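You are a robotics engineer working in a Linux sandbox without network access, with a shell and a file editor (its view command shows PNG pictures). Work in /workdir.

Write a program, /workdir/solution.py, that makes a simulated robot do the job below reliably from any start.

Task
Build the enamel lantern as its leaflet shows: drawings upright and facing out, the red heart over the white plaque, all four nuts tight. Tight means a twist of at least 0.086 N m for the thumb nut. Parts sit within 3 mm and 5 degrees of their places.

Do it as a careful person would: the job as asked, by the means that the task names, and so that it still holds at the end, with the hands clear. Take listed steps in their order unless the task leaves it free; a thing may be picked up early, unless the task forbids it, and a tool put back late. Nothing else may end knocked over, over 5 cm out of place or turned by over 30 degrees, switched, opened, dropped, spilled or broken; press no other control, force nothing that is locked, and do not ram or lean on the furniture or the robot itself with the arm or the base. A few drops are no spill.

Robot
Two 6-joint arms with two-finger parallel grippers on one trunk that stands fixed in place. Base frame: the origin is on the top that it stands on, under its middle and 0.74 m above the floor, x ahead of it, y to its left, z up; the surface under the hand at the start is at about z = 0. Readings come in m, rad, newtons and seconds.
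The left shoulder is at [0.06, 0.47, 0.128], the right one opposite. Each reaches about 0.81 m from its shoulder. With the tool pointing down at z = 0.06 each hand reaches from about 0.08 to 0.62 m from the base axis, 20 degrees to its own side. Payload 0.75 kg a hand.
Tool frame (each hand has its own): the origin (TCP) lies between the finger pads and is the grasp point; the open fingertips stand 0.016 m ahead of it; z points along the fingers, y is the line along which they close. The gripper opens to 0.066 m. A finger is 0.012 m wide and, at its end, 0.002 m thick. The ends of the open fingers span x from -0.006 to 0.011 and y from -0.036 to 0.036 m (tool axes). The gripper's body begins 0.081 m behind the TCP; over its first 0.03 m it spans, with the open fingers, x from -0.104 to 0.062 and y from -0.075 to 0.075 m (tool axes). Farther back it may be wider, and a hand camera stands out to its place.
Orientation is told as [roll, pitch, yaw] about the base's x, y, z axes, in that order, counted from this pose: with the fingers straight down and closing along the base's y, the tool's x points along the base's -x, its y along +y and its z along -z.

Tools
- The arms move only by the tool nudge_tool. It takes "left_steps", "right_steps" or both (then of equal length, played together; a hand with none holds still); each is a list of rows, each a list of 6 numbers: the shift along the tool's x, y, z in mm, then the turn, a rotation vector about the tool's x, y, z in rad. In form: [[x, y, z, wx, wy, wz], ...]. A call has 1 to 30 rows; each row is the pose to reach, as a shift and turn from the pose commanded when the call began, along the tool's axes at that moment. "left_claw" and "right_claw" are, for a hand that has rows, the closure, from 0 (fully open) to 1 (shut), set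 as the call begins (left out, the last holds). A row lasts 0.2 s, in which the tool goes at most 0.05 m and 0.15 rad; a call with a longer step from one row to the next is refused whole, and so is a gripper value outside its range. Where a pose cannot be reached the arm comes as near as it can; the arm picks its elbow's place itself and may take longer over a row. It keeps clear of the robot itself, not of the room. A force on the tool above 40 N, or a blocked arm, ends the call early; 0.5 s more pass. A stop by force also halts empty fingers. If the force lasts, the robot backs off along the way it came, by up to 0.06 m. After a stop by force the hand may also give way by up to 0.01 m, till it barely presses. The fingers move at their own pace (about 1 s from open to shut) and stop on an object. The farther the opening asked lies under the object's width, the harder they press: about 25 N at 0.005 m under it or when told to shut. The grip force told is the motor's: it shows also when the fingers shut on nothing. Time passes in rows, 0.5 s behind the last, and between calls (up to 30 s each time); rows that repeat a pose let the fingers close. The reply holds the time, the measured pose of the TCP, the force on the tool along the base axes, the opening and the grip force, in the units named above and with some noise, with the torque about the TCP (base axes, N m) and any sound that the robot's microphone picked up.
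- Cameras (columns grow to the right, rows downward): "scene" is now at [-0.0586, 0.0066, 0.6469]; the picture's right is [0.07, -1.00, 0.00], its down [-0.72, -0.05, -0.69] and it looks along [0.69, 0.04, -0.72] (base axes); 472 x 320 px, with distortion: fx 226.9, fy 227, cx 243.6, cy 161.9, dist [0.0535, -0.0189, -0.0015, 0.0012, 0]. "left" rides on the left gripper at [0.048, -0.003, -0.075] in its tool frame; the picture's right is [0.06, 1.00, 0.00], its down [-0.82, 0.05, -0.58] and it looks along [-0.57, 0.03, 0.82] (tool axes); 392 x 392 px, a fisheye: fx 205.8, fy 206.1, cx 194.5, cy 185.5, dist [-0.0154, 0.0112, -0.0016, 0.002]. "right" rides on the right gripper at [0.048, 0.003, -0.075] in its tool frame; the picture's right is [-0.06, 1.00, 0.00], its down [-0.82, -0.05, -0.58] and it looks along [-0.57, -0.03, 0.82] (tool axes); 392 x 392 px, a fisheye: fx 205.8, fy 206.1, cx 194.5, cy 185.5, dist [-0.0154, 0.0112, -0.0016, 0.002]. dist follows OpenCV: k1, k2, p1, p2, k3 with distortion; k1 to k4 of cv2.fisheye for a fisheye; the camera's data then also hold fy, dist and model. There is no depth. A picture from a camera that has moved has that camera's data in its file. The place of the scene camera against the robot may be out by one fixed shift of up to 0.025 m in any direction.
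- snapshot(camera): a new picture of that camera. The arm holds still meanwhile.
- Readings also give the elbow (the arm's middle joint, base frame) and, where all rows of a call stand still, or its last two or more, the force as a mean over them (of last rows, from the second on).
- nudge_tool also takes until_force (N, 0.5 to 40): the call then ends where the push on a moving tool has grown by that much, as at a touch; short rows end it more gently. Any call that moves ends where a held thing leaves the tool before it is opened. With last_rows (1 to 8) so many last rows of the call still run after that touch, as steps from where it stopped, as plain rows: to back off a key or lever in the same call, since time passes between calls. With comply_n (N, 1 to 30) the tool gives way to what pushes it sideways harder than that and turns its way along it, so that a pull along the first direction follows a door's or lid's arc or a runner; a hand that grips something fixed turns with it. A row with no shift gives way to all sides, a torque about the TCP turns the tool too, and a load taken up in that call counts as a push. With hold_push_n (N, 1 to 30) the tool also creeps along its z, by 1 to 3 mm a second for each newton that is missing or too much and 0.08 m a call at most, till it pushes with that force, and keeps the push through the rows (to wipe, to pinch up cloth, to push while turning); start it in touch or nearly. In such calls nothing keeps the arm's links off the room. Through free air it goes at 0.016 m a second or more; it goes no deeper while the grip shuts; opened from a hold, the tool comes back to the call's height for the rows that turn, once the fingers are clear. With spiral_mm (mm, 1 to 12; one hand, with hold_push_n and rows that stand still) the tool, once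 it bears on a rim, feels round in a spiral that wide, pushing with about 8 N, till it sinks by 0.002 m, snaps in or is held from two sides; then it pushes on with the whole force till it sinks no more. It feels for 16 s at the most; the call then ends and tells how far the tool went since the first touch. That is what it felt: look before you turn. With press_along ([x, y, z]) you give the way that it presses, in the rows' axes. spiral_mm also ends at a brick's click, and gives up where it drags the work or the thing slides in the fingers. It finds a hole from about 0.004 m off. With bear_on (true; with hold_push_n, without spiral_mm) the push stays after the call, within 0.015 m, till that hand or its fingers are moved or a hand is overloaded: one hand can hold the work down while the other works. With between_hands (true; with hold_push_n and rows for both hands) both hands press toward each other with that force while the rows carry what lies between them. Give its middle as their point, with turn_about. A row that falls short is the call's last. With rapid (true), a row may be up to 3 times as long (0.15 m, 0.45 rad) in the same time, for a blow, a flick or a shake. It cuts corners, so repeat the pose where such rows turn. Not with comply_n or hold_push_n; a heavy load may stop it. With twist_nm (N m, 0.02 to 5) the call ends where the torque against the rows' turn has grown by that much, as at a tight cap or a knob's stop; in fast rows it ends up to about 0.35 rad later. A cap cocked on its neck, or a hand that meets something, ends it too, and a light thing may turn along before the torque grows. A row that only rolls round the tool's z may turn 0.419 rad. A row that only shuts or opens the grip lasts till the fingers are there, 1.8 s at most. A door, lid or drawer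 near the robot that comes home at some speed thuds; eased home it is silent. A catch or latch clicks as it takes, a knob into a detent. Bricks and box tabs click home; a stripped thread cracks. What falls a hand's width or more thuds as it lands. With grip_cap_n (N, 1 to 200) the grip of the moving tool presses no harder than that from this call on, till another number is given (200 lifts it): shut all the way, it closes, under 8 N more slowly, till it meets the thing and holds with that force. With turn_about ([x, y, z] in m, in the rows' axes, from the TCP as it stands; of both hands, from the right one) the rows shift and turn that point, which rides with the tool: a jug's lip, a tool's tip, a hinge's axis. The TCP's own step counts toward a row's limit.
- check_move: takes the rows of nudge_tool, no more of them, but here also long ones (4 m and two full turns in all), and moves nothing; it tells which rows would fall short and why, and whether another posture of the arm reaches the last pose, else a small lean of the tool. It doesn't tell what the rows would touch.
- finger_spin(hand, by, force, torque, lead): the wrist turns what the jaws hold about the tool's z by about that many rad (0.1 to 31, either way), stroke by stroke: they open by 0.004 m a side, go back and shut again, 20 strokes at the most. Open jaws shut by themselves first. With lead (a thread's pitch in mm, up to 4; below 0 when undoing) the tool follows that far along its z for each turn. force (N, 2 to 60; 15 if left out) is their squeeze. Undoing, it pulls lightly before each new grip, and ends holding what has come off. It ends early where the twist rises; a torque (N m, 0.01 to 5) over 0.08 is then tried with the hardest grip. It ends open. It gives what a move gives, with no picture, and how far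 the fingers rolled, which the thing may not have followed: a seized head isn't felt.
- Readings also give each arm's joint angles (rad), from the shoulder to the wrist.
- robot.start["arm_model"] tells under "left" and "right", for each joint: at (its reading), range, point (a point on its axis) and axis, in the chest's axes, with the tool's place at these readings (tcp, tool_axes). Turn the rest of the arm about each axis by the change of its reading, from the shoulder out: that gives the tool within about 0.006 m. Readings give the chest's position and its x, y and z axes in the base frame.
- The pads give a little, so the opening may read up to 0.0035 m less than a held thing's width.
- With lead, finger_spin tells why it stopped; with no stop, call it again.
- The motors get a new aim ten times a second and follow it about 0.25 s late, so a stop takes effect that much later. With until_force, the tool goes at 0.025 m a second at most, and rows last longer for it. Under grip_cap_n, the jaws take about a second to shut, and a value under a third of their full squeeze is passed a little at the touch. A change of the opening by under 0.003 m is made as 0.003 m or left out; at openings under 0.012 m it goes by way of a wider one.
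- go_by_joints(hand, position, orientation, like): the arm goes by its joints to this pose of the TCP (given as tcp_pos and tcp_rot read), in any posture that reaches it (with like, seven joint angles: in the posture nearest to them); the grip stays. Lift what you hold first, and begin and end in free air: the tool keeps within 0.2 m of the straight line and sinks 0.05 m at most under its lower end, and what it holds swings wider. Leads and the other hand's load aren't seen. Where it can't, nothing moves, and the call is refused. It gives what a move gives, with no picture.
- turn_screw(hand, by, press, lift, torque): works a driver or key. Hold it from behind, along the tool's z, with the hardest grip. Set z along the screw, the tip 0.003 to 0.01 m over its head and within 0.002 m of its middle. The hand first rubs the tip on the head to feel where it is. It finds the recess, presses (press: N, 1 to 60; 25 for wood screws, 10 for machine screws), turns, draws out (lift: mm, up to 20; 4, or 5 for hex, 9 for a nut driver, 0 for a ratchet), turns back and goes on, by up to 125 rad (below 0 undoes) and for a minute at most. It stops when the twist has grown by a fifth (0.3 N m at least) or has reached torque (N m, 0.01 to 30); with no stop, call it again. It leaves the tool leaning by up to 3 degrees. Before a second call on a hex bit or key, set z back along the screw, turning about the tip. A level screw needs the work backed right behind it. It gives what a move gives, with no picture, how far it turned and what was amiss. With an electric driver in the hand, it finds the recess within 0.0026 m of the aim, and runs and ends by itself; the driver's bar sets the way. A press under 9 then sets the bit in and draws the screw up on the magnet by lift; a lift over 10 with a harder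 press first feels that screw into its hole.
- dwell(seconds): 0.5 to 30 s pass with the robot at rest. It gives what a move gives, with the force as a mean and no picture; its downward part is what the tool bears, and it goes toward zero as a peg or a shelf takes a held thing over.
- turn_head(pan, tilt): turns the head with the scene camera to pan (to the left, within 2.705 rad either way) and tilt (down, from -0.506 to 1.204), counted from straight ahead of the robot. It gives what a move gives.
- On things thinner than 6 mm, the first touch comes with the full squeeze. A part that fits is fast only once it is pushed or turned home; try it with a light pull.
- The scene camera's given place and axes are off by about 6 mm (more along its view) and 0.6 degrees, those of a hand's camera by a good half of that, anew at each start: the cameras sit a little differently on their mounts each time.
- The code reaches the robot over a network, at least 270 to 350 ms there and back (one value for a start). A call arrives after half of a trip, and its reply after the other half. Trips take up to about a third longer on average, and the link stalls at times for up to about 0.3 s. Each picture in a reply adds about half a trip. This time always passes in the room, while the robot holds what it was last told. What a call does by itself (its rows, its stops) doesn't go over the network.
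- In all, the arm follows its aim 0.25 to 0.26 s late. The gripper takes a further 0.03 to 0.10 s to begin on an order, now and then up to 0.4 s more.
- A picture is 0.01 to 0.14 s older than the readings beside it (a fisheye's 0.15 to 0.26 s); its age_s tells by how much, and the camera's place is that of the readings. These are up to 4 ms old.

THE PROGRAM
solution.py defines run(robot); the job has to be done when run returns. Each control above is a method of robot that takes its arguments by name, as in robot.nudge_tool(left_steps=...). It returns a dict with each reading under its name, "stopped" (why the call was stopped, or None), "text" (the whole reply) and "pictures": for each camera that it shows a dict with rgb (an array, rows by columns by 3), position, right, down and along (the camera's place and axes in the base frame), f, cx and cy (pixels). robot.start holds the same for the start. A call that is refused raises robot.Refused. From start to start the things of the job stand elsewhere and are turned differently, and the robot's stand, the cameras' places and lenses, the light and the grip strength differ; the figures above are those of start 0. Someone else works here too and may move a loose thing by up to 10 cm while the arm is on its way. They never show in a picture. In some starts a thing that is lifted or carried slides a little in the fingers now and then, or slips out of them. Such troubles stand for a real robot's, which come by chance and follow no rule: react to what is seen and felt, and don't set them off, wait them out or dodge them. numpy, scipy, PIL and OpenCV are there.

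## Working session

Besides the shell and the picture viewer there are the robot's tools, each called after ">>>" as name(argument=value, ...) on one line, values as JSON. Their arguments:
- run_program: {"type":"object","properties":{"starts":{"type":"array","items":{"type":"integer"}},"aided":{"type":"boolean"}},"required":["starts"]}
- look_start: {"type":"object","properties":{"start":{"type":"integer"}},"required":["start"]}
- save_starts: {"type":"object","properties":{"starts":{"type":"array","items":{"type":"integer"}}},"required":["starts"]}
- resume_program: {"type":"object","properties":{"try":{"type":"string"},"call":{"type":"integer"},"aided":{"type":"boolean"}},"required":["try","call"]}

Start 0 reads:
time_s: 0.0
left_tcp_pos: [0.2989, 0.2943, 0.3232]
left_tcp_rot: [0.012, 0.014, 0.0]
left_wrist_force: [-0.2, -0.7, 0.3]
left_ft_torque: [0.02, -0.03, 0.04]
left_opening: 0.0659
left_grasp_force: 0.0
left_joint angles: [0.635, -0.152, 0.0, 1.419, -0.002, 1.892, 0.634]
left_elbow: [0.0709, 0.462, 0.4341]
right_tcp_pos: [0.2845, -0.0427, 0.2578]
right_tcp_rot: [-0.019, 0.011, 0.009]
right_wrist_force: [0.2, 0.9, -0.2]
right_ft_torque: [-0.05, -0.02, 0.0]
right_opening: 0.0659
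right_grasp_force: 0.0
right_joint angles: [1.087, 0.539, 0.0, 0.681, 0.002, 1.943, 1.077]
right_elbow: [0.156, -0.2879, 0.355]
chest position: [-0.0001, 0.0001, 0.1279]
chest axes: [[1.0, 0.0, 0.0], [0.0, 1.0, 0.0], [0.0, 0.0, 1.0]]
head pan, tilt: [0.065, 0.808]
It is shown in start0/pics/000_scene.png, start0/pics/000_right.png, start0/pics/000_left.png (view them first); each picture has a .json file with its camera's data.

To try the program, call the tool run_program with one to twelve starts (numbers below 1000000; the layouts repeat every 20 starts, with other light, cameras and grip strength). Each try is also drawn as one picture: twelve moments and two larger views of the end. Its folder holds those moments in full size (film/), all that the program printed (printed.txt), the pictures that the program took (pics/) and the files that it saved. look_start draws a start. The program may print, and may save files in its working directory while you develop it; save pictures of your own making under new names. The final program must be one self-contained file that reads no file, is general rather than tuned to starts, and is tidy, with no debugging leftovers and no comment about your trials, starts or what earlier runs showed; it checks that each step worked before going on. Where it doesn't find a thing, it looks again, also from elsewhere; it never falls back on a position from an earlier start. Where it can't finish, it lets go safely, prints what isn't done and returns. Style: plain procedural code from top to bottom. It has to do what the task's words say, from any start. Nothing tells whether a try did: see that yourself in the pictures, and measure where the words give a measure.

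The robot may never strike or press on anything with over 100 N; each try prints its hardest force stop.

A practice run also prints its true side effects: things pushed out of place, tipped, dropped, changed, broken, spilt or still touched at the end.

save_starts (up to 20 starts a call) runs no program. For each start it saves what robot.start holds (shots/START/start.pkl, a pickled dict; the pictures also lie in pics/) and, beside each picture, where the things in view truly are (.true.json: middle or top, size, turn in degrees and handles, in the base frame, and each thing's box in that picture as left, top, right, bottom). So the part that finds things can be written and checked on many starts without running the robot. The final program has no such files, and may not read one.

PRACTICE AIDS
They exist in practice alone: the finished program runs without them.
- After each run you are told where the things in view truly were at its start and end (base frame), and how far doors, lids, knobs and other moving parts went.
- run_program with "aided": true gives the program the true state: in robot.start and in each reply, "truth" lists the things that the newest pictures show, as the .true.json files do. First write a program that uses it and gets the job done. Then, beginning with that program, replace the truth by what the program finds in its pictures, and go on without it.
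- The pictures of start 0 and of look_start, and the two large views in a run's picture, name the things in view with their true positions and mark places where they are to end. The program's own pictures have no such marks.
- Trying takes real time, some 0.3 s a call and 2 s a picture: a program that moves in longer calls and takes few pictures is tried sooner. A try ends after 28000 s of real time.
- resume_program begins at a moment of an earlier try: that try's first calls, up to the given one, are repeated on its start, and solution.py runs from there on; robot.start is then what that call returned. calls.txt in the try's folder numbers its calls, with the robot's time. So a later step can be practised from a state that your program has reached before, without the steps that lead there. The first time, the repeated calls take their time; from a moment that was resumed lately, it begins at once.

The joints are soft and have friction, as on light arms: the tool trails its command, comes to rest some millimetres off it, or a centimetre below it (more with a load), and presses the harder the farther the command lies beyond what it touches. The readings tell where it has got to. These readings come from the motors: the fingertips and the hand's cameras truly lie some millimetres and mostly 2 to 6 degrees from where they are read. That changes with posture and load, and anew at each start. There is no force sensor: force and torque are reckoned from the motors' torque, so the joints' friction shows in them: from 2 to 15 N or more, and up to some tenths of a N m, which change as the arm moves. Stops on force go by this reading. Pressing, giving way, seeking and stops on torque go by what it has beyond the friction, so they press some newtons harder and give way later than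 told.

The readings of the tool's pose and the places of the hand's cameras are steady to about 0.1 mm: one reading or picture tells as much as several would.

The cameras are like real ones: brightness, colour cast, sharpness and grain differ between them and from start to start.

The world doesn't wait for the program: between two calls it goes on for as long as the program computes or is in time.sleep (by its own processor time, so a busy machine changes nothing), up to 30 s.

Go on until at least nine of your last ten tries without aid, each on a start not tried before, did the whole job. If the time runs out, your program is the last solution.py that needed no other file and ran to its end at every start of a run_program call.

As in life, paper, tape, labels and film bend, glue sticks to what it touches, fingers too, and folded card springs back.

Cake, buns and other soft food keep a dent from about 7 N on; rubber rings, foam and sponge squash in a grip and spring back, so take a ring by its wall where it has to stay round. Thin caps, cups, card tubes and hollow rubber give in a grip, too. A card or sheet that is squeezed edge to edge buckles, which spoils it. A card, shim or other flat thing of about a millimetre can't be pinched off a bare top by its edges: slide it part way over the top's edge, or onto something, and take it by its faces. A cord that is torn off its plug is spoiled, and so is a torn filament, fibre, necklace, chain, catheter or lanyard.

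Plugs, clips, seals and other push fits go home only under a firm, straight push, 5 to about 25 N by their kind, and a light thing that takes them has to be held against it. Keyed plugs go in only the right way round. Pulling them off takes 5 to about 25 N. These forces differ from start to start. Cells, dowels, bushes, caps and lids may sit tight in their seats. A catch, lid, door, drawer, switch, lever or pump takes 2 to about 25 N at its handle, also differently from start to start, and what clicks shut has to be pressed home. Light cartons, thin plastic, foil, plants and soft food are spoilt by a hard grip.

```bash
cd /workdir; ls -laR . | head -50; cat start0/pics/*.json; nproc; free -g; python3 -c "import cv2, scipy, numpy; print(cv2.__version__, scipy.__version__, numpy.__version__)"; pip list 2>/dev/null
```

```text
.:
total 16
drwxr-xr-x  4 agent agent 4096 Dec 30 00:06 .
drwxr-xr-x 22 root  root  4096 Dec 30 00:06 ..
drwxr-xr-x  2 agent agent 4096 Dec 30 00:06 pics
drwxr-xr-x  3 agent agent 4096 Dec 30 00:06 start0

./pics:
total 8
drwxr-xr-x 2 agent agent 4096 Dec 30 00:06 .
drwxr-xr-x 4 agent agent 4096 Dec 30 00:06 ..

./start0:
total 12
drwxr-xr-x 3 agent agent 4096 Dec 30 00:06 .
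drwxr-xr-x 4 agent agent 4096 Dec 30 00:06 ..
drwxr-xr-x 2 agent agent 4096 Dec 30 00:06 pics

./start0/pics:
total 732
drwxr-xr-x 2 agent agent   4096 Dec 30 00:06 .
drwxr-xr-x 3 agent agent   4096 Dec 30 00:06 ..
-rw-r--r-- 1 agent agent    273 Jan  1  1970 000_left.json
-rw-r--r-- 1 agent agent 242440 Jan  1  1970 000_left.png
-rw-r--r-- 1 agent agent    277 Jan  1  1970 000_right.json
-rw-r--r-- 1 agent agent 257748 Jan  1  1970 000_right.png
-rw-r--r-- 1 agent agent    275 Jan  1  1970 000_scene.json
-rw-r--r-- 1 agent agent 223123 Jan  1  1970 000_scene.png
{"position": [0.2506, 0.2898, 0.3999], "right": [-0.0588, 0.9982, 0.012], "down": [0.8243, 0.0418, 0.5646], "along": [0.5631, 0.0431, -0.8253], "f": 205.8, "cx": 194.5, "cy": 185.5, "fy": 206.1, "dist": [-0.0154, 0.0112, -0.0016, 0.002], "model": "fisheye", "age_s": 0.209}{"position": [0.2382, -0.0379, 0.3326], "right": [0.0506, 0.9985, -0.0195], "down": [0.8229, -0.0307, 0.5673], "along": [0.5658, -0.0448, -0.8233], "f": 205.8, "cx": 194.5, "cy": 185.5, "fy": 206.1, "dist": [-0.0154, 0.0112, -0.0016, 0.002], "model": "fisheye", "age_s": 0.225}{"position": [-0.0586, 0.0066, 0.6469], "right": [0.065, -0.9979, 0.0], "down": [-0.7215, -0.047, -0.6909], "along": [0.6894, 0.0449, -0.723], "f": 226.9, "cx": 243.6, "cy": 161.9, "fy": 227.0, "dist": [0.0535, -0.0189, -0.0015, 0.0012, 0], "model": "radial", "age_s": 0.033}2
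               total        used        free      shared  buff/cache   available
Mem:               3           0           3           0           0           3
Swap:              0           0           0
4.12.0 1.16.1 2.3.5
```

View /workdir/start0/pics/000_scene.png

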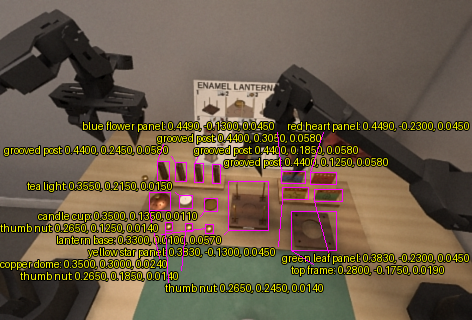

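View /workdir/start0/pics/000_right.png

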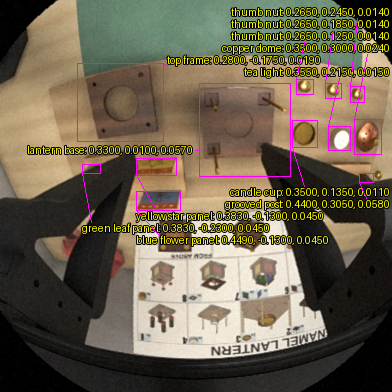

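View /workdir/start0/pics/000_left.png

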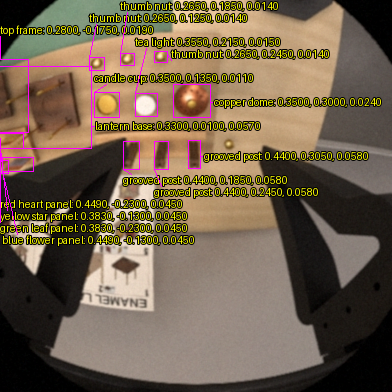

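>>> save_starts(starts=[0,1,2,3,4,5,6,7,8,9,10,11,12,13,14,15,16,17,18,19])

```text
shots/0: start.pkl, pics/000_scene.true.json, pics/000_right.true.json, pics/000_left.true.json
shots/1: start.pkl, pics/000_scene.true.json, pics/000_right.true.json, pics/000_left.true.json
shots/2: start.pkl, pics/000_scene.true.json, pics/000_right.true.json, pics/000_left.true.json
shots/3: start.pkl, pics/000_scene.true.json, pics/000_right.true.json, pics/000_left.true.json
shots/4: start.pkl, pics/000_scene.true.json, pics/000_right.true.json, pics/000_left.true.json
shots/5: start.pkl, pics/000_scene.true.json, pics/000_right.true.json, pics/000_left.true.json
shots/6: start.pkl, pics/000_scene.true.json, pics/000_right.true.json, pics/000_left.true.json
shots/7: start.pkl, pics/000_scene.true.json, pics/000_right.true.json, pics/000_left.true.json
shots/8: start.pkl, pics/000_scene.true.json, pics/000_right.true.json, pics/000_left.true.json
shots/9: start.pkl, pics/000_scene.true.json, pics/000_right.true.json, pics/000_left.true.json
shots/10: start.pkl, pics/000_scene.true.json, pics/000_right.true.json, pics/000_left.true.json
shots/11: start.pkl, pics/000_scene.true.json, pics/000_right.true.json, pics/000_left.true.json
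shots/12: start.pkl, pics/000_scene.true.json, pics/000_right.true.json, pics/000_left.true.json
shots/13: start.pkl, pics/000_scene.true.json, pics/000_right.true.json, pics/000_left.true.json
shots/14: start.pkl, pics/000_scene.true.json, pics/000_right.true.json, pics/000_left.true.json
shots/15: start.pkl, pics/000_scene.true.json, pics/000_right.true.json, pics/000_left.true.json
shots/16: start.pkl, pics/000_scene.true.json, pics/000_right.true.json, pics/000_left.true.json
shots/17: start.pkl, pics/000_scene.true.json, pics/000_right.true.json, pics/000_left.true.json
shots/18: start.pkl, pics/000_scene.true.json, pics/000_right.true.json, pics/000_left.true.json
shots/19: start.pkl, pics/000_scene.true.json, pics/000_right.true.json, pics/000_left.true.json
```

>>> look_start(start=1)

```text
time_s: 0.0
left_tcp_pos: [0.4076, 0.3456, 0.2202]
left_tcp_rot: [0.007, 0.019, 0.0]
left_wrist_force: [-0.3, 0.9, 0.6]
left_ft_torque: [0.0, -0.02, 0.0]
left_opening: 0.0659
left_grasp_force: 0.0
left_joint angles: [0.344, 0.047, 0.0, 1.541, 0.0, 1.576, 0.342]
left_elbow: [0.1291, 0.445, 0.4252]
right_tcp_pos: [0.3491, -0.0374, 0.2169]
right_tcp_rot: [-0.021, 0.014, 0.011]
right_wrist_force: [0.4, 0.4, 0.1]
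right_ft_torque: [-0.01, -0.03, 0.0]
right_opening: 0.0659
right_grasp_force: 0.1
right_joint angles: [0.981, 0.73, 0.0, 0.485, 0.002, 1.953, 0.97]
right_elbow: [0.196, -0.267, 0.3119]
chest position: [0.0002, 0.0001, 0.1278]
chest axes: [[1.0, 0.0004, 0.0], [-0.0004, 1.0, 0.0], [0.0, 0.0, 1.0]]
head pan, tilt: [0.112, 1.03]
pictures: runs/002_start1/pics/000_scene.png, runs/002_start1/pics/000_right.png, runs/002_start1/pics/000_left.png
```

```bash
cd /workdir; ls -R shots/0 runs; cat shots/0/pics/000_scene.true.json; echo; python3 -c "
import pickle
s=pickle.load(open('shots/0/start.pkl','rb'))
for k,v in s.items():
    if k=='pictures':
        for c,p in v.items(): print(c,{a:(b if a!='rgb' else b.shape) for a,b in p.items()})
    else: print(k,repr(v))
"
```

```text
runs:
002_start1

runs/002_start1:
pics

runs/002_start1/pics:
000_left.json
000_left.png
000_right.json
000_right.png
000_scene.json
000_scene.png

shots/0:
pics
start.pkl

shots/0/pics:
000_left.json
000_left.png
000_left.true.json
000_right.json
000_right.png
000_right.true.json
000_scene.json
000_scene.png
000_scene.true.json
{"time_s": 0.0, "things": [{"name": "lantern base", "centre": [0.33, 0.01, 0.057], "size": [0.116, 0.116, 0.102], "yaw": -90.0, "tilt": 0, "foot_top_z": [0.006, 0.109], "box": [228, 181, 268, 230]}, {"name": "candle cup", "centre": [0.35, 0.135, 0.011], "size": [0.043, 0.043, 0.01], "yaw": 90.0, "tilt": 0, "foot_top_z": [0.006, 0.016], "box": [204, 198, 217, 211]}, {"name": "tea light", "centre": [0.355, 0.215, 0.015], "size": [0.038, 0.038, 0.018], "yaw": 90.0, "tilt": 0, "foot_top_z": [0.006, 0.024], "box": [179, 195, 192, 208]}, {"name": "grooved post", "centre": [0.44, 0.125, 0.058], "size": [0.018, 0.018, 0.075], "yaw": -90.0, "tilt": 0, "foot_top_z": [0.02, 0.095], "box":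 [212, 164, 220, 183]}, {"name": "grooved post", "centre": [0.44, 0.185, 0.058], "size": [0.018, 0.018, 0.075], "yaw": -90.0, "tilt": 0, "foot_top_z": [0.02, 0.095], "box": [194, 163, 203, 182]}, {"name": "grooved post", "centre": [0.44, 0.245, 0.058], "size": [0.018, 0.018, 0.075], "yaw": -90.0, "tilt": 0, "foot_top_z": [0.02, 0.095], "box": [175, 162, 186, 181]}, {"name": "grooved post", "centre": [0.44, 0.305, 0.058], "size": [0.018, 0.018, 0.075], "yaw": -90.0, "tilt": 0, "foot_top_z": [0.02, 0.095], "box": [157, 161, 169, 180]}, {"name": "red heart panel", "centre": [0.449, -0.23, 0.045], "size": [0.07, 0.002, 0.069], "yaw": -90.0, "tilt": 3, "foot_top_z": [0.01, 0.079], "box": [310, 172, 336, 184]}, {"name": "yellow star panel", "centre": [0.383, -0.13, 0.045], "size": [0.07, 0.002, 0.069], "yaw": -90.0, "tilt": 3, "foot_top_z": [0.01, 0.079], "box": [282, 187, 308, 199]}, {"name": "green leaf panel", "centre": [0.383, -0.23, 0.045], "size": [0.07, 0.002, 0.069], "yaw": -90.0, "tilt": 3, "foot_top_z": [0.01, 0.079], "box": [314, 189, 342, 201]}, {"name": "blue flower panel", "centre": [0.449, -0.13, 0.045], "size": [0.07, 0.002, 0.069], "yaw": -90.0, "tilt": 3, "foot_top_z": [0.01, 0.079], "box": [281, 171, 305, 183]}, {"name": "top frame", "centre": [0.28, -0.175, 0.019], "size": [0.11, 0.11, 0.008], "yaw": -90.0, "tilt": 0, "foot_top_z": [0.015, 0.023], "box": [291, 211, 336, 250]}, {"name": "copper dome", "centre": [0.35, 0.3, 0.024], "size": [0.066, 0.066, 0.036], "yaw": 90.0, "tilt": 0, "foot_top_z": [0.006, 0.042], "box": [149, 192, 170, 210]}, {"name": "thumb nut", "centre": [0.265, 0.125, 0.014], "size": [0.02, 0.02, 0.016], "yaw": 90.0, "tilt": 0, "foot_top_z": [0.006, 0.023], "box": [205, 224, 213, 233]}, {"name": "thumb nut", "centre": [0.265, 0.185, 0.014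], "size": [0.02, 0.02, 0.016], "yaw": 90.0, "tilt": 0, "foot_top_z": [0.006, 0.023], "box": [185, 223, 192, 231]}, {"name": "thumb nut", "centre": [0.265, 0.245, 0.014], "size": [0.02, 0.02, 0.016], "yaw": 90.0, "tilt": 0, "foot_top_z": [0.006, 0.023], "box": [165, 222, 172, 230]}]}
stopped None
text 'time_s: 0.0\nleft_tcp_pos: [0.2989, 0.2943, 0.3232]\nleft_tcp_rot: [0.012, 0.014, 0.0]\nleft_wrist_force: [-0.2, -0.7, 0.3]\nleft_ft_torque: [0.02, -0.03, 0.04]\nleft_opening: 0.0659\nleft_grasp_force: 0.0\nleft_joint angles: [0.635, -0.152, 0.0, 1.419, -0.002, 1.892, 0.634]\nleft_elbow: [0.0709, 0.462, 0.4341]\nright_tcp_pos: [0.2845, -0.0427, 0.2578]\nright_tcp_rot: [-0.019, 0.011, 0.009]\nright_wrist_force: [0.2, 0.9, -0.2]\nright_ft_torque: [-0.05, -0.02, 0.0]\nright_opening: 0.0659\nright_grasp_force: 0.0\nright_joint angles: [1.087, 0.539, 0.0, 0.681, 0.002, 1.943, 1.077]\nright_elbow: [0.156, -0.2879, 0.355]\nchest position: [-0.0001, 0.0001, 0.1279]\nchest axes: [[1.0, 0.0, 0.0], [0.0, 1.0, 0.0], [0.0, 0.0, 1.0]]\nhead pan, tilt: [0.065, 0.808]'
time_s 0.0
left_tcp_pos [0.2989, 0.2943, 0.3232]
left_tcp_rot [0.012, 0.014, 0.0]
left_wrist_force [-0.2, -0.7, 0.3]
left_ft_torque [0.02, -0.03, 0.04]
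left_opening 0.0659
left_grasp_force 0.0
left_joint angles [0.635, -0.152, 0.0, 1.419, -0.002, 1.892, 0.634]
left_elbow [0.0709, 0.462, 0.4341]
right_tcp_pos [0.2845, -0.0427, 0.2578]
right_tcp_rot [-0.019, 0.011, 0.009]
right_wrist_force [0.2, 0.9, -0.2]
right_ft_torque [-0.05, -0.02, 0.0]
right_opening 0.0659
right_grasp_force 0.0
right_joint angles [1.087, 0.539, 0.0, 0.681, 0.002, 1.943, 1.077]
right_elbow [0.156, -0.2879, 0.355]
chest position [-0.0001, 0.0001, 0.1279]
chest axes [[1.0, 0.0, 0.0], [0.0, 1.0, 0.0], [0.0, 0.0, 1.0]]
head pan, tilt [0.065, 0.808]
scene {'position': array([-0.0586,  0.0066,  0.6469]), 'right': array([ 0.065 , -0.9979,  0.    ]), 'down': array([-0.7215, -0.047 , -0.6909]), 'along': array([ 0.6894,  0.0449, -0.723 ]), 'f': 226.9, 'cx': 243.6, 'cy': 161.9, 'fy': 227.0, 'dist': array([ 0.0535, -0.0189, -0.0015,  0.0012,  0.    ]), 'model': 'radial', 'age_s': 0.033, 'rgb': (320, 472, 3)}
right {'position': array([ 0.2382, -0.0379,  0.3326]), 'right': array([ 0.0506,  0.9985, -0.0195]), 'down': array([ 0.8229, -0.0307,  0.5673]), 'along': array([ 0.5658, -0.0448, -0.8233]), 'f': 205.8, 'cx': 194.5, 'cy': 185.5, 'fy': 206.1, 'dist': array([-0.0154,  0.0112, -0.0016,  0.002 ]), 'model': 'fisheye', 'age_s': 0.225, 'rgb': (392, 392, 3)}
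left {'position': array([0.2506, 0.2898, 0.3999]), 'right': array([-0.0588,  0.9982,  0.012 ]), 'down': array([0.8243, 0.0418, 0.5646]), 'along': array([ 0.5631,  0.0431, -0.8253]), 'f': 205.8, 'cx': 194.5, 'cy': 185.5, 'fy': 206.1, 'dist': array([-0.0154,  0.0112, -0.0016,  0.002 ]), 'model': 'fisheye', 'age_s': 0.209, 'rgb': (392, 392, 3)}
arm_model {'left': {'at': [0.63547, -0.15132, 0.0, 1.41948, -0.0014, 1.89194, 0.63355], 'range': [[-3.05433, 3.05433], [-1.81514, 1.22173], [0.0, 0.0], [0.03491, 3.10669], [-3.05433, 3.05433], [-1.8326, 2.19911], [-3.05433, 3.05433]], 'point': [[0.06, 0.47, -0.048], [0.06, 0.47, 0.0], [0.06, 0.47, 0.0], [0.071, 0.4619, 0.3056], [0.2246, 0.3486, 0.3652], [0.3015, 0.2919, 0.395], [0.3, 0.2932, 0.2902]], 'axis': [[0.0, 0.0, -1.0], [0.5935, 0.8048, 0.0], [0.0, 0.0, 0.0], [0.5935, 0.8048, 0.0], [-0.7683, 0.5666, -0.298], [0.5932, 0.8051, 0.0014], [0.0142, -0.0122, 0.9998]], 'slides': [False, False, False, False, False, False, False], 'tcp': [0.2987, 0.2944, 0.1953], 'tool_axes': [[-0.9999, 0.0005, 0.0134], [0.0007, 0.9999, 0.0121], [-0.0134, 0.0122, -0.9998]]}, 'right': {'at': [1.08664, 0.53966, 0.0, 0.68138, 0.00105, 1.94203, 1.07687], 'range': [[-3.05433, 3.05433], [-1.81514, 1.22173], [0.0, 0.0], [0.03491, 3.10669], [-3.05433, 3.05433], [-1.8326, 2.19911], [-3.05433, 3.05433]], 'point': [[0.06, -0.47, -0.048], [0.06, -0.47, 0.0], [0.06, -0.47, 0.0], [0.1555, -0.2883, 0.2268], [0.243, -0.122, 0.2953], [0.2867, -0.0389, 0.3296], [0.2856, -0.0408, 0.2249]], 'axis': [[0.0, 0.0, 1.0], [-0.8851, 0.4655, 0.0], [0.0, 0.0, 0.0], [-0.8851, 0.4655, 0.0], [0.4373, 0.8315, 0.3427], [-0.8852, 0.4651, 0.001], [-0.0108, -0.0185, -0.9998]], 'slides': [False, False, False, False, False, False, False], 'tcp': [0.2846, -0.0426, 0.1299], 'tool_axes': [[-0.9999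, -0.0092, 0.0102], [-0.0094, 0.9998, -0.0184], [-0.01, -0.0185, -0.9998]]}}
```

View /workdir/runs/002_start1/pics/000_scene.png

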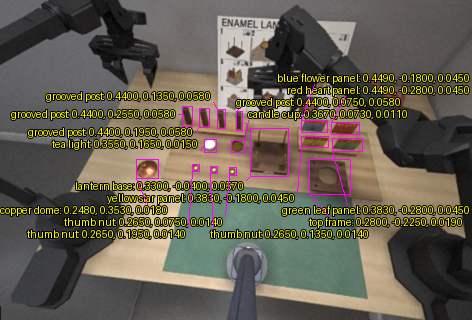

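```bash
cd /workdir; mkdir -p tmp; python3 -c "
import json,pickle
for s in range(20):
    T={}
    print('--- start',s)
    seen=[]
    for c in ['scene','left','right']:
        for t in json.load(open(f'shots/{s}/pics/000_{c}.true.json'))['things']:
            k=(t['name'],tuple(t['centre']))
            if k not in seen:
                seen.append(k); 
                T.setdefault(t['name'],[]).append((t['centre'],t['yaw'],t['tilt'],t['size']))
    if s<6:
      for n,v in T.items(): print(n,v)
    else:
      print('; '.join(n+' '+' '.join('(%.3f,%.3f,%.3f,%d)'%(*x[0],x[1]) for x in v) for n,v in T.items()))
"
python3 -c "
import pickle,cv2,numpy as np
for s in [0,1]:
    d=pickle.load(open(f'shots/{s}/start.pkl','rb'))
    for c,p in d['pictures'].items():
        cv2.imwrite(f'tmp/s{s}_{c}.png',cv2.resize(p['rgb'][...,::-1],None,fx=3,fy=3,interpolation=cv2.INTER_CUBIC))
"
```

```text
--- start 0
lantern base [([0.33, 0.01, 0.057], -90.0, 0, [0.116, 0.116, 0.102])]
candle cup [([0.35, 0.135, 0.011], 90.0, 0, [0.043, 0.043, 0.01])]
tea light [([0.355, 0.215, 0.015], 90.0, 0, [0.038, 0.038, 0.018])]
grooved post [([0.44, 0.125, 0.058], -90.0, 0, [0.018, 0.018, 0.075]), ([0.44, 0.185, 0.058], -90.0, 0, [0.018, 0.018, 0.075]), ([0.44, 0.245, 0.058], -90.0, 0, [0.018, 0.018, 0.075]), ([0.44, 0.305, 0.058], -90.0, 0, [0.018, 0.018, 0.075])]
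red heart panel [([0.449, -0.23, 0.045], -90.0, 3, [0.07, 0.002, 0.069])]
yellow star panel [([0.383, -0.13, 0.045], -90.0, 3, [0.07, 0.002, 0.069])]
green leaf panel [([0.383, -0.23, 0.045], -90.0, 3, [0.07, 0.002, 0.069])]
blue flower panel [([0.449, -0.13, 0.045], -90.0, 3, [0.07, 0.002, 0.069])]
top frame [([0.28, -0.175, 0.019], -90.0, 0, [0.11, 0.11, 0.008])]
copper dome [([0.35, 0.3, 0.024], 90.0, 0, [0.066, 0.066, 0.036])]
thumb nut [([0.265, 0.125, 0.014], 90.0, 0, [0.02, 0.02, 0.016]), ([0.265, 0.185, 0.014], 90.0, 0, [0.02, 0.02, 0.016]), ([0.265, 0.245, 0.014], 90.0, 0, [0.02, 0.02, 0.016])]
--- start 1
lantern base [([0.33, -0.04, 0.057], -90.0, 0, [0.116, 0.116, 0.102])]
candle cup [([0.367, 0.073, 0.011], -74.0, 0, [0.043, 0.043, 0.01])]
tea light [([0.355, 0.165, 0.015], 90.0, 0, [0.038, 0.038, 0.018])]
grooved post [([0.44, 0.075, 0.058], -90.0, 0, [0.018, 0.018, 0.075]), ([0.44, 0.135, 0.058], -90.0, 0, [0.018, 0.018, 0.075]), ([0.44, 0.195, 0.058], -90.0, 0, [0.018, 0.018, 0.075]), ([0.44, 0.255, 0.058], -90.0, 0, [0.018, 0.018, 0.075])]
red heart panel [([0.449, -0.28, 0.045], -90.0, 3, [0.07, 0.002, 0.069])]
yellow star panel [([0.383, -0.18, 0.045], -90.0, 3, [0.07, 0.002, 0.069])]
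green leaf panel [([0.383, -0.28, 0.045], -90.0, 3, [0.07, 0.002, 0.069])]
blue flower panel [([0.449, -0.18, 0.045], -90.0, 3, [0.07, 0.002, 0.069])]
top frame [([0.28, -0.225, 0.019], -90.0, 0, [0.11, 0.11, 0.008])]
copper dome [([0.248, 0.353, 0.018], -99.0, 0, [0.066, 0.066, 0.036])]
thumb nut [([0.265, 0.075, 0.014], 90.0, 0, [0.02, 0.02, 0.016]), ([0.265, 0.135, 0.014], 90.0, 0, [0.02, 0.02, 0.016]), ([0.265, 0.195, 0.014], 90.0, 0, [0.02, 0.02, 0.016])]
--- start 2
lantern base [([0.243, -0.037, 0.057], -90.0, 0, [0.116, 0.116, 0.102])]
candle cup [([0.264, 0.088, 0.011], 90.0, 0, [0.043, 0.043, 0.01])]
tea light [([0.241, 0.168, 0.015], -64.0, 0, [0.038, 0.038, 0.018])]
grooved post [([0.354, 0.077, 0.058], -90.0, 0, [0.018, 0.018, 0.075]), ([0.354, 0.137, 0.058], -90.0, 0, [0.018, 0.018, 0.075]), ([0.355, 0.197, 0.058], -90.0, 0, [0.018, 0.018, 0.075]), ([0.355, 0.257, 0.058], -90.0, 0, [0.018, 0.018, 0.075])]
red heart panel [([0.359, -0.278, 0.045], -90.0, 3, [0.07, 0.002, 0.069])]
yellow star panel [([0.294, -0.177, 0.045], -90.0, 3, [0.07, 0.002, 0.069])]
green leaf panel [([0.293, -0.277, 0.045], -90.0, 3, [0.07, 0.002, 0.069])]
blue flower panel [([0.36, -0.178, 0.045], -90.0, 3, [0.07, 0.002, 0.069])]
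top frame [([0.191, -0.221, 0.019], -90.0, 0, [0.11, 0.11, 0.008])]
copper dome [([0.232, 0.27, 0.024], -14.0, 0, [0.066, 0.066, 0.036])]
thumb nut [([0.179, 0.079, 0.014], 90.0, 0, [0.02, 0.02, 0.016]), ([0.179, 0.139, 0.014], 90.0, 0, [0.02, 0.02, 0.016]), ([0.18, 0.199, 0.014], 90.0, 0, [0.02, 0.02, 0.016])]
--- start 3
lantern base [([0.288, -0.007, 0.057], -88.0, 0, [0.116, 0.116, 0.102])]
candle cup [([0.309, 0.1, 0.011], -97.0, 0, [0.043, 0.043, 0.01])]
tea light [([0.31, 0.17, 0.015], 42.0, 0, [0.038, 0.038, 0.018])]
grooved post [([0.394, 0.112, 0.058], -88.0, 0, [0.018, 0.018, 0.075]), ([0.391, 0.172, 0.058], -88.0, 0, [0.018, 0.018, 0.075]), ([0.389, 0.232, 0.058], -88.0, 0, [0.018, 0.018, 0.075]), ([0.386, 0.292, 0.058], -88.0, 0, [0.018, 0.018, 0.075])]
red heart panel [([0.417, -0.242, 0.045], -88.0, 3, [0.07, 0.002, 0.069])]
yellow star panel [([0.347, -0.145, 0.045], -88.0, 3, [0.07, 0.002, 0.069])]
green leaf panel [([0.351, -0.245, 0.045], -88.0, 3, [0.07, 0.002, 0.069])]
blue flower panel [([0.413, -0.143, 0.045], -88.0, 3, [0.07, 0.002, 0.069])]
top frame [([0.246, -0.194, 0.019], -88.0, 0, [0.11, 0.11, 0.008])]
copper dome [([0.413, 0.412, 0.018], 114.0, 0, [0.066, 0.066, 0.036])]
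thumb nut [([0.219, 0.105, 0.014], 92.0, 0, [0.02, 0.02, 0.016]), ([0.216, 0.165, 0.014], 92.0, 0, [0.02, 0.02, 0.016]), ([0.223, 0.234, 0.014], 51.0, 0, [0.02, 0.02, 0.016])]
--- start 4
lantern base [([0.23, -0.04, 0.057], -90.0, 0, [0.116, 0.116, 0.102])]
candle cup [([0.25, 0.065, 0.011], 107.0, 0, [0.043, 0.043, 0.01])]
tea light [([0.233, 0.135, 0.015], -42.0, 0, [0.038, 0.038, 0.018])]
grooved post [([0.34, 0.075, 0.058], -90.0, 0, [0.018, 0.018, 0.075]), ([0.34, 0.135, 0.058], -90.0, 0, [0.018, 0.018, 0.075]), ([0.34, 0.195, 0.058], -90.0, 0, [0.018, 0.018, 0.075]), ([0.34, 0.255, 0.058], -90.0, 0, [0.018, 0.018, 0.075])]
red heart panel [([0.349, -0.28, 0.045], -90.0, 3, [0.07, 0.002, 0.069])]
yellow star panel [([0.283, -0.18, 0.045], -90.0, 3, [0.07, 0.002, 0.069])]
green leaf panel [([0.283, -0.28, 0.045], -90.0, 3, [0.07, 0.002, 0.069])]
blue flower panel [([0.349, -0.18, 0.045], -90.0, 3, [0.07, 0.002, 0.069])]
top frame [([0.18, -0.225, 0.019], -90.0, 0, [0.11, 0.11, 0.008])]
copper dome [([0.249, 0.323, 0.021], 41.0, 7, [0.066, 0.066, 0.036])]
thumb nut [([0.165, 0.075, 0.014], 90.0, 0, [0.02, 0.02, 0.016]), ([0.254, 0.22, 0.014], 138.0, 0, [0.02, 0.02, 0.016]), ([0.165, 0.195, 0.014], 90.0, 0, [0.02, 0.02, 0.016])]
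--- start 5
lantern base [([0.234, 0.003, 0.057], -88.0, 0, [0.116, 0.116, 0.102])]
candle cup [([0.251, 0.128, 0.011], 92.0, 0, [0.043, 0.043, 0.01])]
tea light [([0.272, 0.207, 0.015], 100.0, 0, [0.038, 0.038, 0.018])]
grooved post [([0.341, 0.121, 0.058], -88.0, 0, [0.018, 0.018, 0.075]), ([0.339, 0.181, 0.058], -88.0, 0, [0.018, 0.018, 0.075]), ([0.338, 0.241, 0.058], -88.0, 0, [0.018, 0.018, 0.075]), ([0.336, 0.301, 0.058], -88.0, 0, [0.018, 0.018, 0.075])]
red heart panel [([0.359, -0.234, 0.045], -88.0, 3, [0.07, 0.002, 0.069])]
yellow star panel [([0.29, -0.136, 0.045], -88.0, 3, [0.07, 0.002, 0.069])]
green leaf panel [([0.293, -0.235, 0.045], -88.0, 3, [0.07, 0.002, 0.069])]
blue flower panel [([0.356, -0.134, 0.045], -88.0, 3, [0.07, 0.002, 0.069])]
top frame [([0.189, -0.183, 0.019], -88.0, 0, [0.11, 0.11, 0.008])]
copper dome [([0.349, 0.4, 0.018], -86.0, 0, [0.066, 0.066, 0.036])]
thumb nut [([0.166, 0.116, 0.014], 92.0, 0, [0.02, 0.02, 0.016]), ([0.164, 0.176, 0.014], 92.0, 0, [0.02, 0.02, 0.016]), ([0.213, 0.214, 0.014], 87.0, 0, [0.02, 0.02, 0.016])]
--- start 6
lantern base (0.339,-0.051,0.057,-91); candle cup (0.362,0.073,0.011,89); tea light (0.351,0.170,0.015,7); grooved post (0.452,0.061,0.058,-91) (0.454,0.121,0.058,-91) (0.455,0.181,0.058,-91) (0.457,0.241,0.058,-91); red heart panel (0.451,-0.294,0.045,-91); yellow star panel (0.388,-0.193,0.045,-91); green leaf panel (0.385,-0.293,0.045,-91); blue flower panel (0.454,-0.194,0.045,-91); top frame (0.284,-0.235,0.019,-91); copper dome (0.362,0.339,0.018,151); thumb nut (0.277,0.065,0.014,89) (0.279,0.125,0.014,89) (0.280,0.185,0.014,89)
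--- start 7
lantern base (0.341,-0.042,0.057,-90); candle cup (0.361,0.083,0.011,90); tea light (0.383,0.183,0.015,81); grooved post (0.451,0.073,0.058,-90) (0.451,0.133,0.058,-90) (0.450,0.193,0.058,-90) (0.450,0.253,0.058,-90); red heart panel (0.461,-0.282,0.045,-90); yellow star panel (0.394,-0.182,0.045,-90); green leaf panel (0.395,-0.282,0.045,-90); blue flower panel (0.460,-0.182,0.045,-90); top frame (0.292,-0.227,0.019,-90); copper dome (0.245,0.352,0.018,81); thumb nut (0.276,0.073,0.014,90) (0.327,0.143,0.014,145) (0.275,0.193,0.014,90)
--- start 8
lantern base (0.237,-0.045,0.057,-89); candle cup (0.255,0.080,0.011,91); tea light (0.238,0.189,0.015,11); grooved post (0.345,0.071,0.058,-89) (0.345,0.131,0.058,-89) (0.344,0.191,0.058,-89) (0.343,0.251,0.058,-89); red heart panel (0.358,-0.284,0.045,-89); yellow star panel (0.291,-0.184,0.045,-89); green leaf panel (0.292,-0.284,0.045,-89); blue flower panel (0.357,-0.184,0.045,-89); top frame (0.189,-0.231,0.019,-89); copper dome (0.162,0.351,0.018,-40); thumb nut (0.170,0.069,0.014,91) (0.170,0.129,0.014,91) (0.286,0.170,0.014,158)
--- start 9
lantern base (0.180,0.010,0.057,-90); candle cup (0.218,0.141,0.011,-151); tea light (0.205,0.215,0.015,90); grooved post (0.290,0.125,0.058,-90) (0.290,0.185,0.058,-90) (0.290,0.245,0.058,-90) (0.290,0.305,0.058,-90); red heart panel (0.299,-0.230,0.045,-90); yellow star panel (0.233,-0.130,0.045,-90); green leaf panel (0.233,-0.230,0.045,-90); blue flower panel (0.299,-0.130,0.045,-90); top frame (0.130,-0.175,0.019,-90); copper dome (0.304,0.395,0.018,147); thumb nut (0.115,0.125,0.014,90) (0.115,0.185,0.014,90) (0.115,0.245,0.014,90)
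--- start 10
lantern base (0.230,-0.040,0.057,-90); candle cup (0.266,0.079,0.011,-29); tea light (0.255,0.165,0.015,90); grooved post (0.340,0.075,0.058,-90) (0.340,0.135,0.058,-90) (0.340,0.195,0.058,-90) (0.340,0.255,0.058,-90); red heart panel (0.349,-0.280,0.045,-90); yellow star panel (0.283,-0.180,0.045,-90); green leaf panel (0.283,-0.280,0.045,-90); blue flower panel (0.349,-0.180,0.045,-90); top frame (0.180,-0.225,0.019,-90); copper dome (0.211,0.308,0.023,-75); thumb nut (0.165,0.075,0.014,90) (0.145,0.202,0.014,-3) (0.254,0.215,0.014,-177)
--- start 11
lantern base (0.330,-0.040,0.057,-90); candle cup (0.357,0.091,0.011,107); tea light (0.350,0.201,0.015,-39); grooved post (0.440,0.075,0.058,-90) (0.440,0.135,0.058,-90) (0.440,0.195,0.058,-90) (0.440,0.255,0.058,-90); red heart panel (0.449,-0.280,0.045,-90); yellow star panel (0.383,-0.180,0.045,-90); green leaf panel (0.383,-0.280,0.045,-90); blue flower panel (0.449,-0.180,0.045,-90); top frame (0.280,-0.225,0.019,-90); copper dome (0.413,0.350,0.018,104); thumb nut (0.265,0.075,0.014,90) (0.265,0.135,0.014,90) (0.265,0.195,0.014,90)
--- start 12
lantern base (0.230,-0.040,0.057,-90); candle cup (0.228,0.079,0.011,-73); tea light (0.240,0.161,0.015,86); grooved post (0.340,0.075,0.058,-90) (0.340,0.135,0.058,-90) (0.340,0.195,0.058,-90) (0.340,0.255,0.058,-90); red heart panel (0.349,-0.280,0.045,-90); yellow star panel (0.283,-0.180,0.045,-90); green leaf panel (0.283,-0.280,0.045,-90); blue flower panel (0.349,-0.180,0.045,-90); top frame (0.180,-0.225,0.019,-90); copper dome (0.153,0.349,0.018,138); thumb nut (0.165,0.075,0.014,90) (0.248,0.218,0.014,-68) (0.165,0.195,0.014,90)
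--- start 13
lantern base (0.192,-0.001,0.057,-91); candle cup (0.206,0.109,0.011,99); tea light (0.207,0.173,0.015,-88); grooved post (0.305,0.112,0.058,-91) (0.306,0.172,0.058,-91) (0.308,0.231,0.058,-91) (0.309,0.291,0.058,-91); red heart panel (0.304,-0.244,0.045,-91); yellow star panel (0.241,-0.142,0.045,-91); green leaf panel (0.238,-0.242,0.045,-91); blue flower panel (0.307,-0.144,0.045,-91); top frame (0.137,-0.184,0.019,-91); copper dome (0.219,0.289,0.024,89); thumb nut (0.130,0.116,0.014,89) (0.131,0.176,0.014,89) (0.133,0.236,0.014,89)
--- start 14
lantern base (0.289,-0.006,0.057,-90); candle cup (0.291,0.096,0.011,43); tea light (0.280,0.212,0.015,-87); grooved post (0.398,0.109,0.058,-90) (0.398,0.169,0.058,-90) (0.397,0.229,0.058,-90) (0.397,0.289,0.058,-90); red heart panel (0.409,-0.246,0.045,-90); yellow star panel (0.342,-0.146,0.045,-90); green leaf panel (0.343,-0.246,0.045,-90); blue flower panel (0.408,-0.146,0.045,-90); top frame (0.240,-0.192,0.019,-90); copper dome (0.178,0.294,0.024,48); thumb nut (0.223,0.108,0.014,90) (0.223,0.168,0.014,90) (0.332,0.172,0.014,41)
--- start 15
lantern base (0.230,-0.040,0.057,-90); candle cup (0.267,0.083,0.011,-176); tea light (0.255,0.165,0.015,90); grooved post (0.340,0.075,0.058,-90) (0.340,0.135,0.058,-90) (0.340,0.195,0.058,-90) (0.340,0.255,0.058,-90); red heart panel (0.349,-0.280,0.045,-90); yellow star panel (0.283,-0.180,0.045,-90); green leaf panel (0.283,-0.280,0.045,-90); blue flower panel (0.349,-0.180,0.045,-90); top frame (0.180,-0.225,0.019,-90); copper dome (0.237,0.290,0.024,64); thumb nut (0.165,0.075,0.014,90) (0.170,0.204,0.014,-31) (0.265,0.216,0.014,-27)
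--- start 16
lantern base (0.280,0.010,0.057,-90); candle cup (0.300,0.135,0.011,90); tea light (0.288,0.223,0.015,-169); grooved post (0.390,0.125,0.058,-90) (0.390,0.185,0.058,-90) (0.390,0.245,0.058,-90) (0.390,0.305,0.058,-90); red heart panel (0.399,-0.230,0.045,-90); yellow star panel (0.333,-0.130,0.045,-90); green leaf panel (0.333,-0.230,0.045,-90); blue flower panel (0.399,-0.130,0.045,-90); top frame (0.230,-0.175,0.019,-90); copper dome (0.251,0.361,0.022,161); thumb nut (0.215,0.125,0.014,90) (0.333,0.276,0.014,153) (0.215,0.245,0.014,90)
--- start 17
lantern base (0.330,-0.040,0.057,-90); candle cup (0.350,0.085,0.011,90); tea light (0.366,0.169,0.015,86); grooved post (0.440,0.075,0.058,-90) (0.440,0.135,0.058,-90) (0.440,0.195,0.058,-90) (0.440,0.255,0.058,-90); red heart panel (0.449,-0.280,0.045,-90); yellow star panel (0.383,-0.180,0.045,-90); green leaf panel (0.383,-0.280,0.045,-90); blue flower panel (0.449,-0.180,0.045,-90); top frame (0.280,-0.225,0.019,-90); copper dome (0.447,0.347,0.018,133); thumb nut (0.265,0.075,0.014,90) (0.265,0.135,0.014,90) (0.265,0.195,0.014,90)
--- start 18
lantern base (0.230,0.010,0.057,-90); candle cup (0.229,0.108,0.011,80); tea light (0.262,0.241,0.015,-129); grooved post (0.340,0.125,0.058,-90) (0.340,0.185,0.058,-90) (0.340,0.245,0.058,-90) (0.340,0.305,0.058,-90); red heart panel (0.349,-0.230,0.045,-90); yellow star panel (0.283,-0.130,0.045,-90); green leaf panel (0.283,-0.230,0.045,-90); blue flower panel (0.349,-0.130,0.045,-90); top frame (0.180,-0.175,0.019,-90); copper dome (0.132,0.337,0.023,-98); thumb nut (0.165,0.125,0.014,90) (0.165,0.185,0.014,90) (0.262,0.174,0.014,-112)
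--- start 19
lantern base (0.330,-0.040,0.057,-90); candle cup (0.350,0.085,0.011,90); tea light (0.362,0.171,0.015,-172); grooved post (0.440,0.075,0.058,-90) (0.440,0.135,0.058,-90) (0.440,0.195,0.058,-90) (0.440,0.255,0.058,-90); red heart panel (0.449,-0.280,0.045,-90); yellow star panel (0.383,-0.180,0.045,-90); green leaf panel (0.383,-0.280,0.045,-90); blue flower panel (0.449,-0.180,0.045,-90); top frame (0.280,-0.225,0.019,-90); copper dome (0.339,0.317,0.022,32); thumb nut (0.265,0.075,0.014,90) (0.314,0.150,0.014,-29) (0.265,0.195,0.014,90)
```

View /workdir/tmp/s0_scene.png

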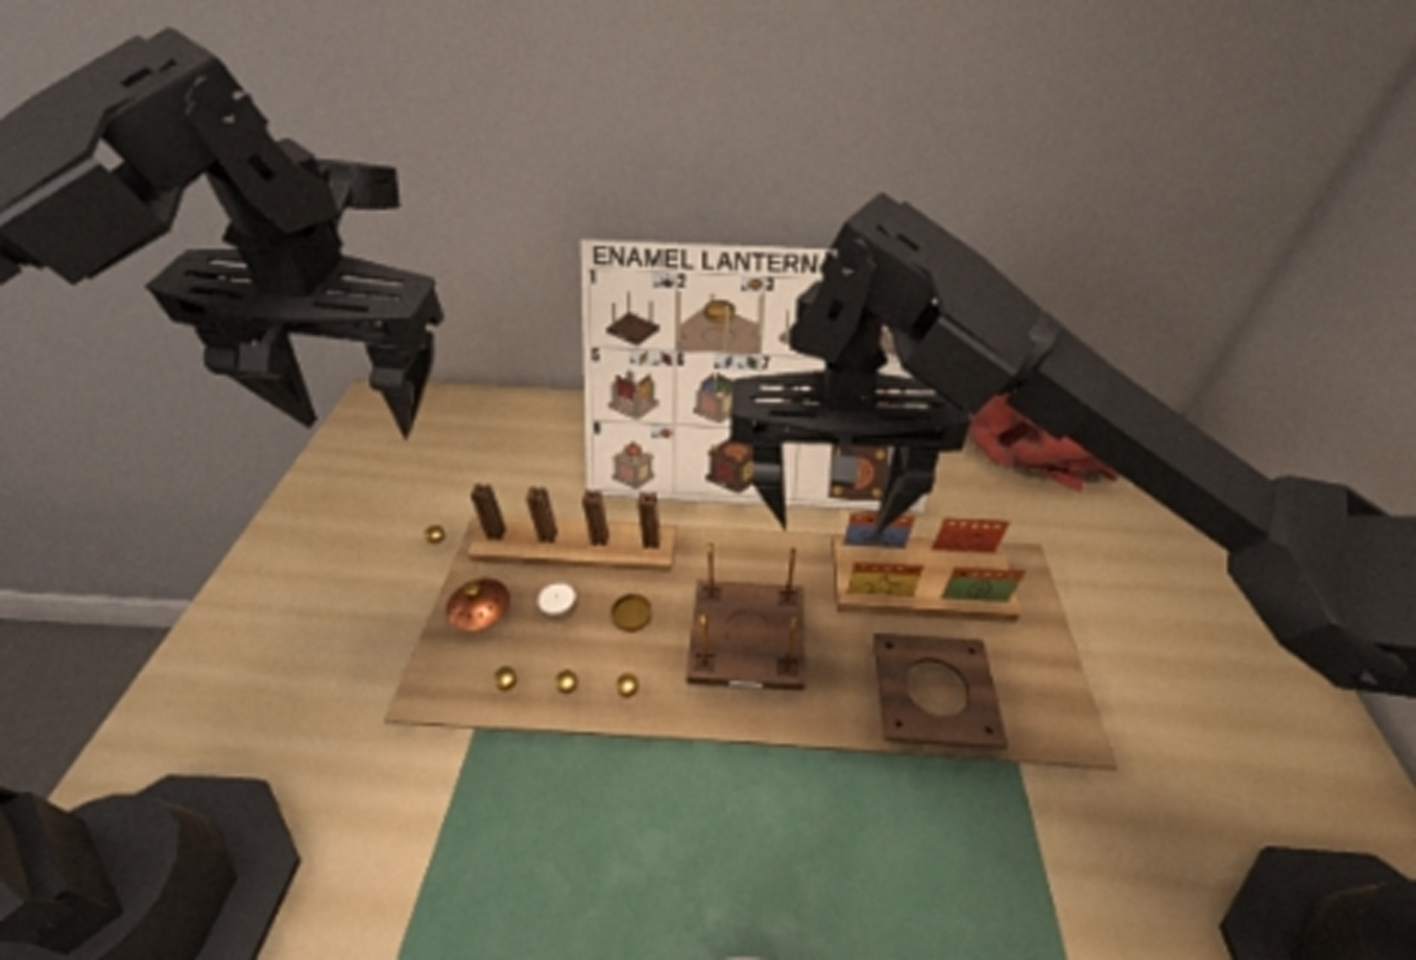

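View /workdir/tmp/s1_right.png

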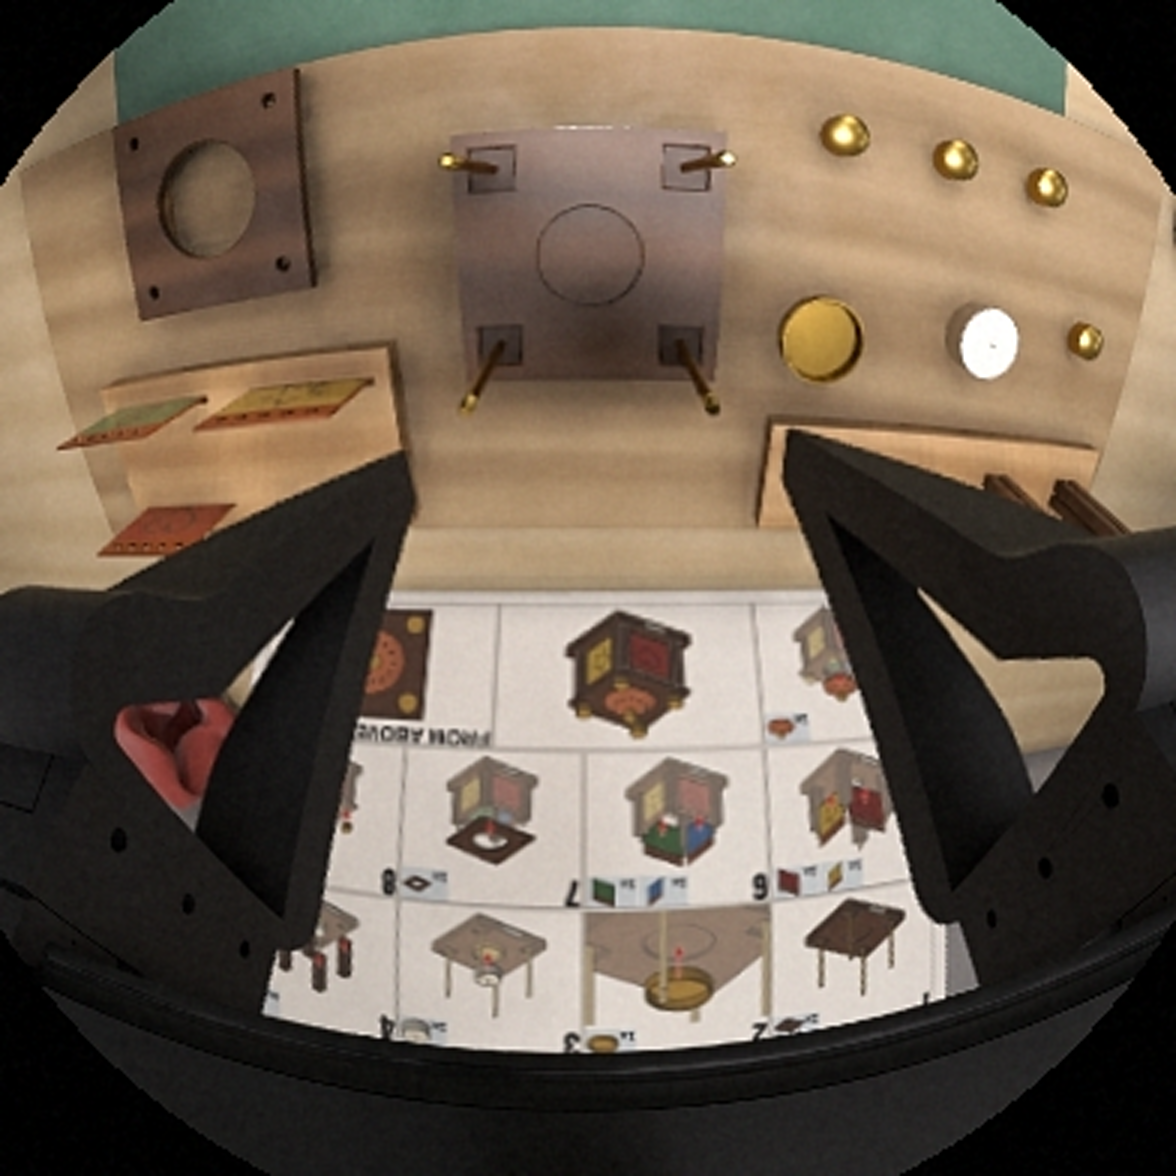

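```bash
cd /workdir; cat > solution.py <<'EOF'
import numpy as np, pickle, os
from scipy.spatial.transform import Rotation as Rot
R0=np.diag([-1.,1,-1])
def rpy(r,p,y): return Rot.from_euler('xyz',[r,p,y]).as_matrix()@R0
def run(robot):
    print(os.getcwd(), os.listdir('.'))
    s=robot.start
    cmd={h:(np.array(s[h+'_tcp_pos']),rpy(*s[h+'_tcp_rot'])) for h in('left','right')}
    def go(h,p,R,**kw):
        p0,Ra=cmd[h]; d=Ra.T@(np.array(p)-p0); w=Rot.from_matrix(Ra.T@R).as_rotvec()
        n=int(max(np.linalg.norm(d)/0.04,np.linalg.norm(w)/0.12))+1
        rows=[list(d*1000*(i+1)/n)+list(w*(i+1)/n) for i in range(n)]
        r=robot.nudge_tool(**{h+'_steps':rows},**kw)
        cmd[h]=(np.array(p),R)
        print('CMD',h,p); print(r['text']); print(list(r.keys()), list(r['pictures'].keys()))
        return r
    go('right',[0.25,-0.3,0.3],rpy(0,0,0))
    r=robot.snapshot(camera='scene'); print(r['text'])
    for (x,z) in [(0.47,0.2),(0.52,0.3)]:
      for y in [-0.12,0.0,0.12]:
        go('right',[x,y,z],rpy(0,-0.9,0))
        r=robot.snapshot(camera='right')
    print(r['text'])
EOF
```

```text
(no output)
```

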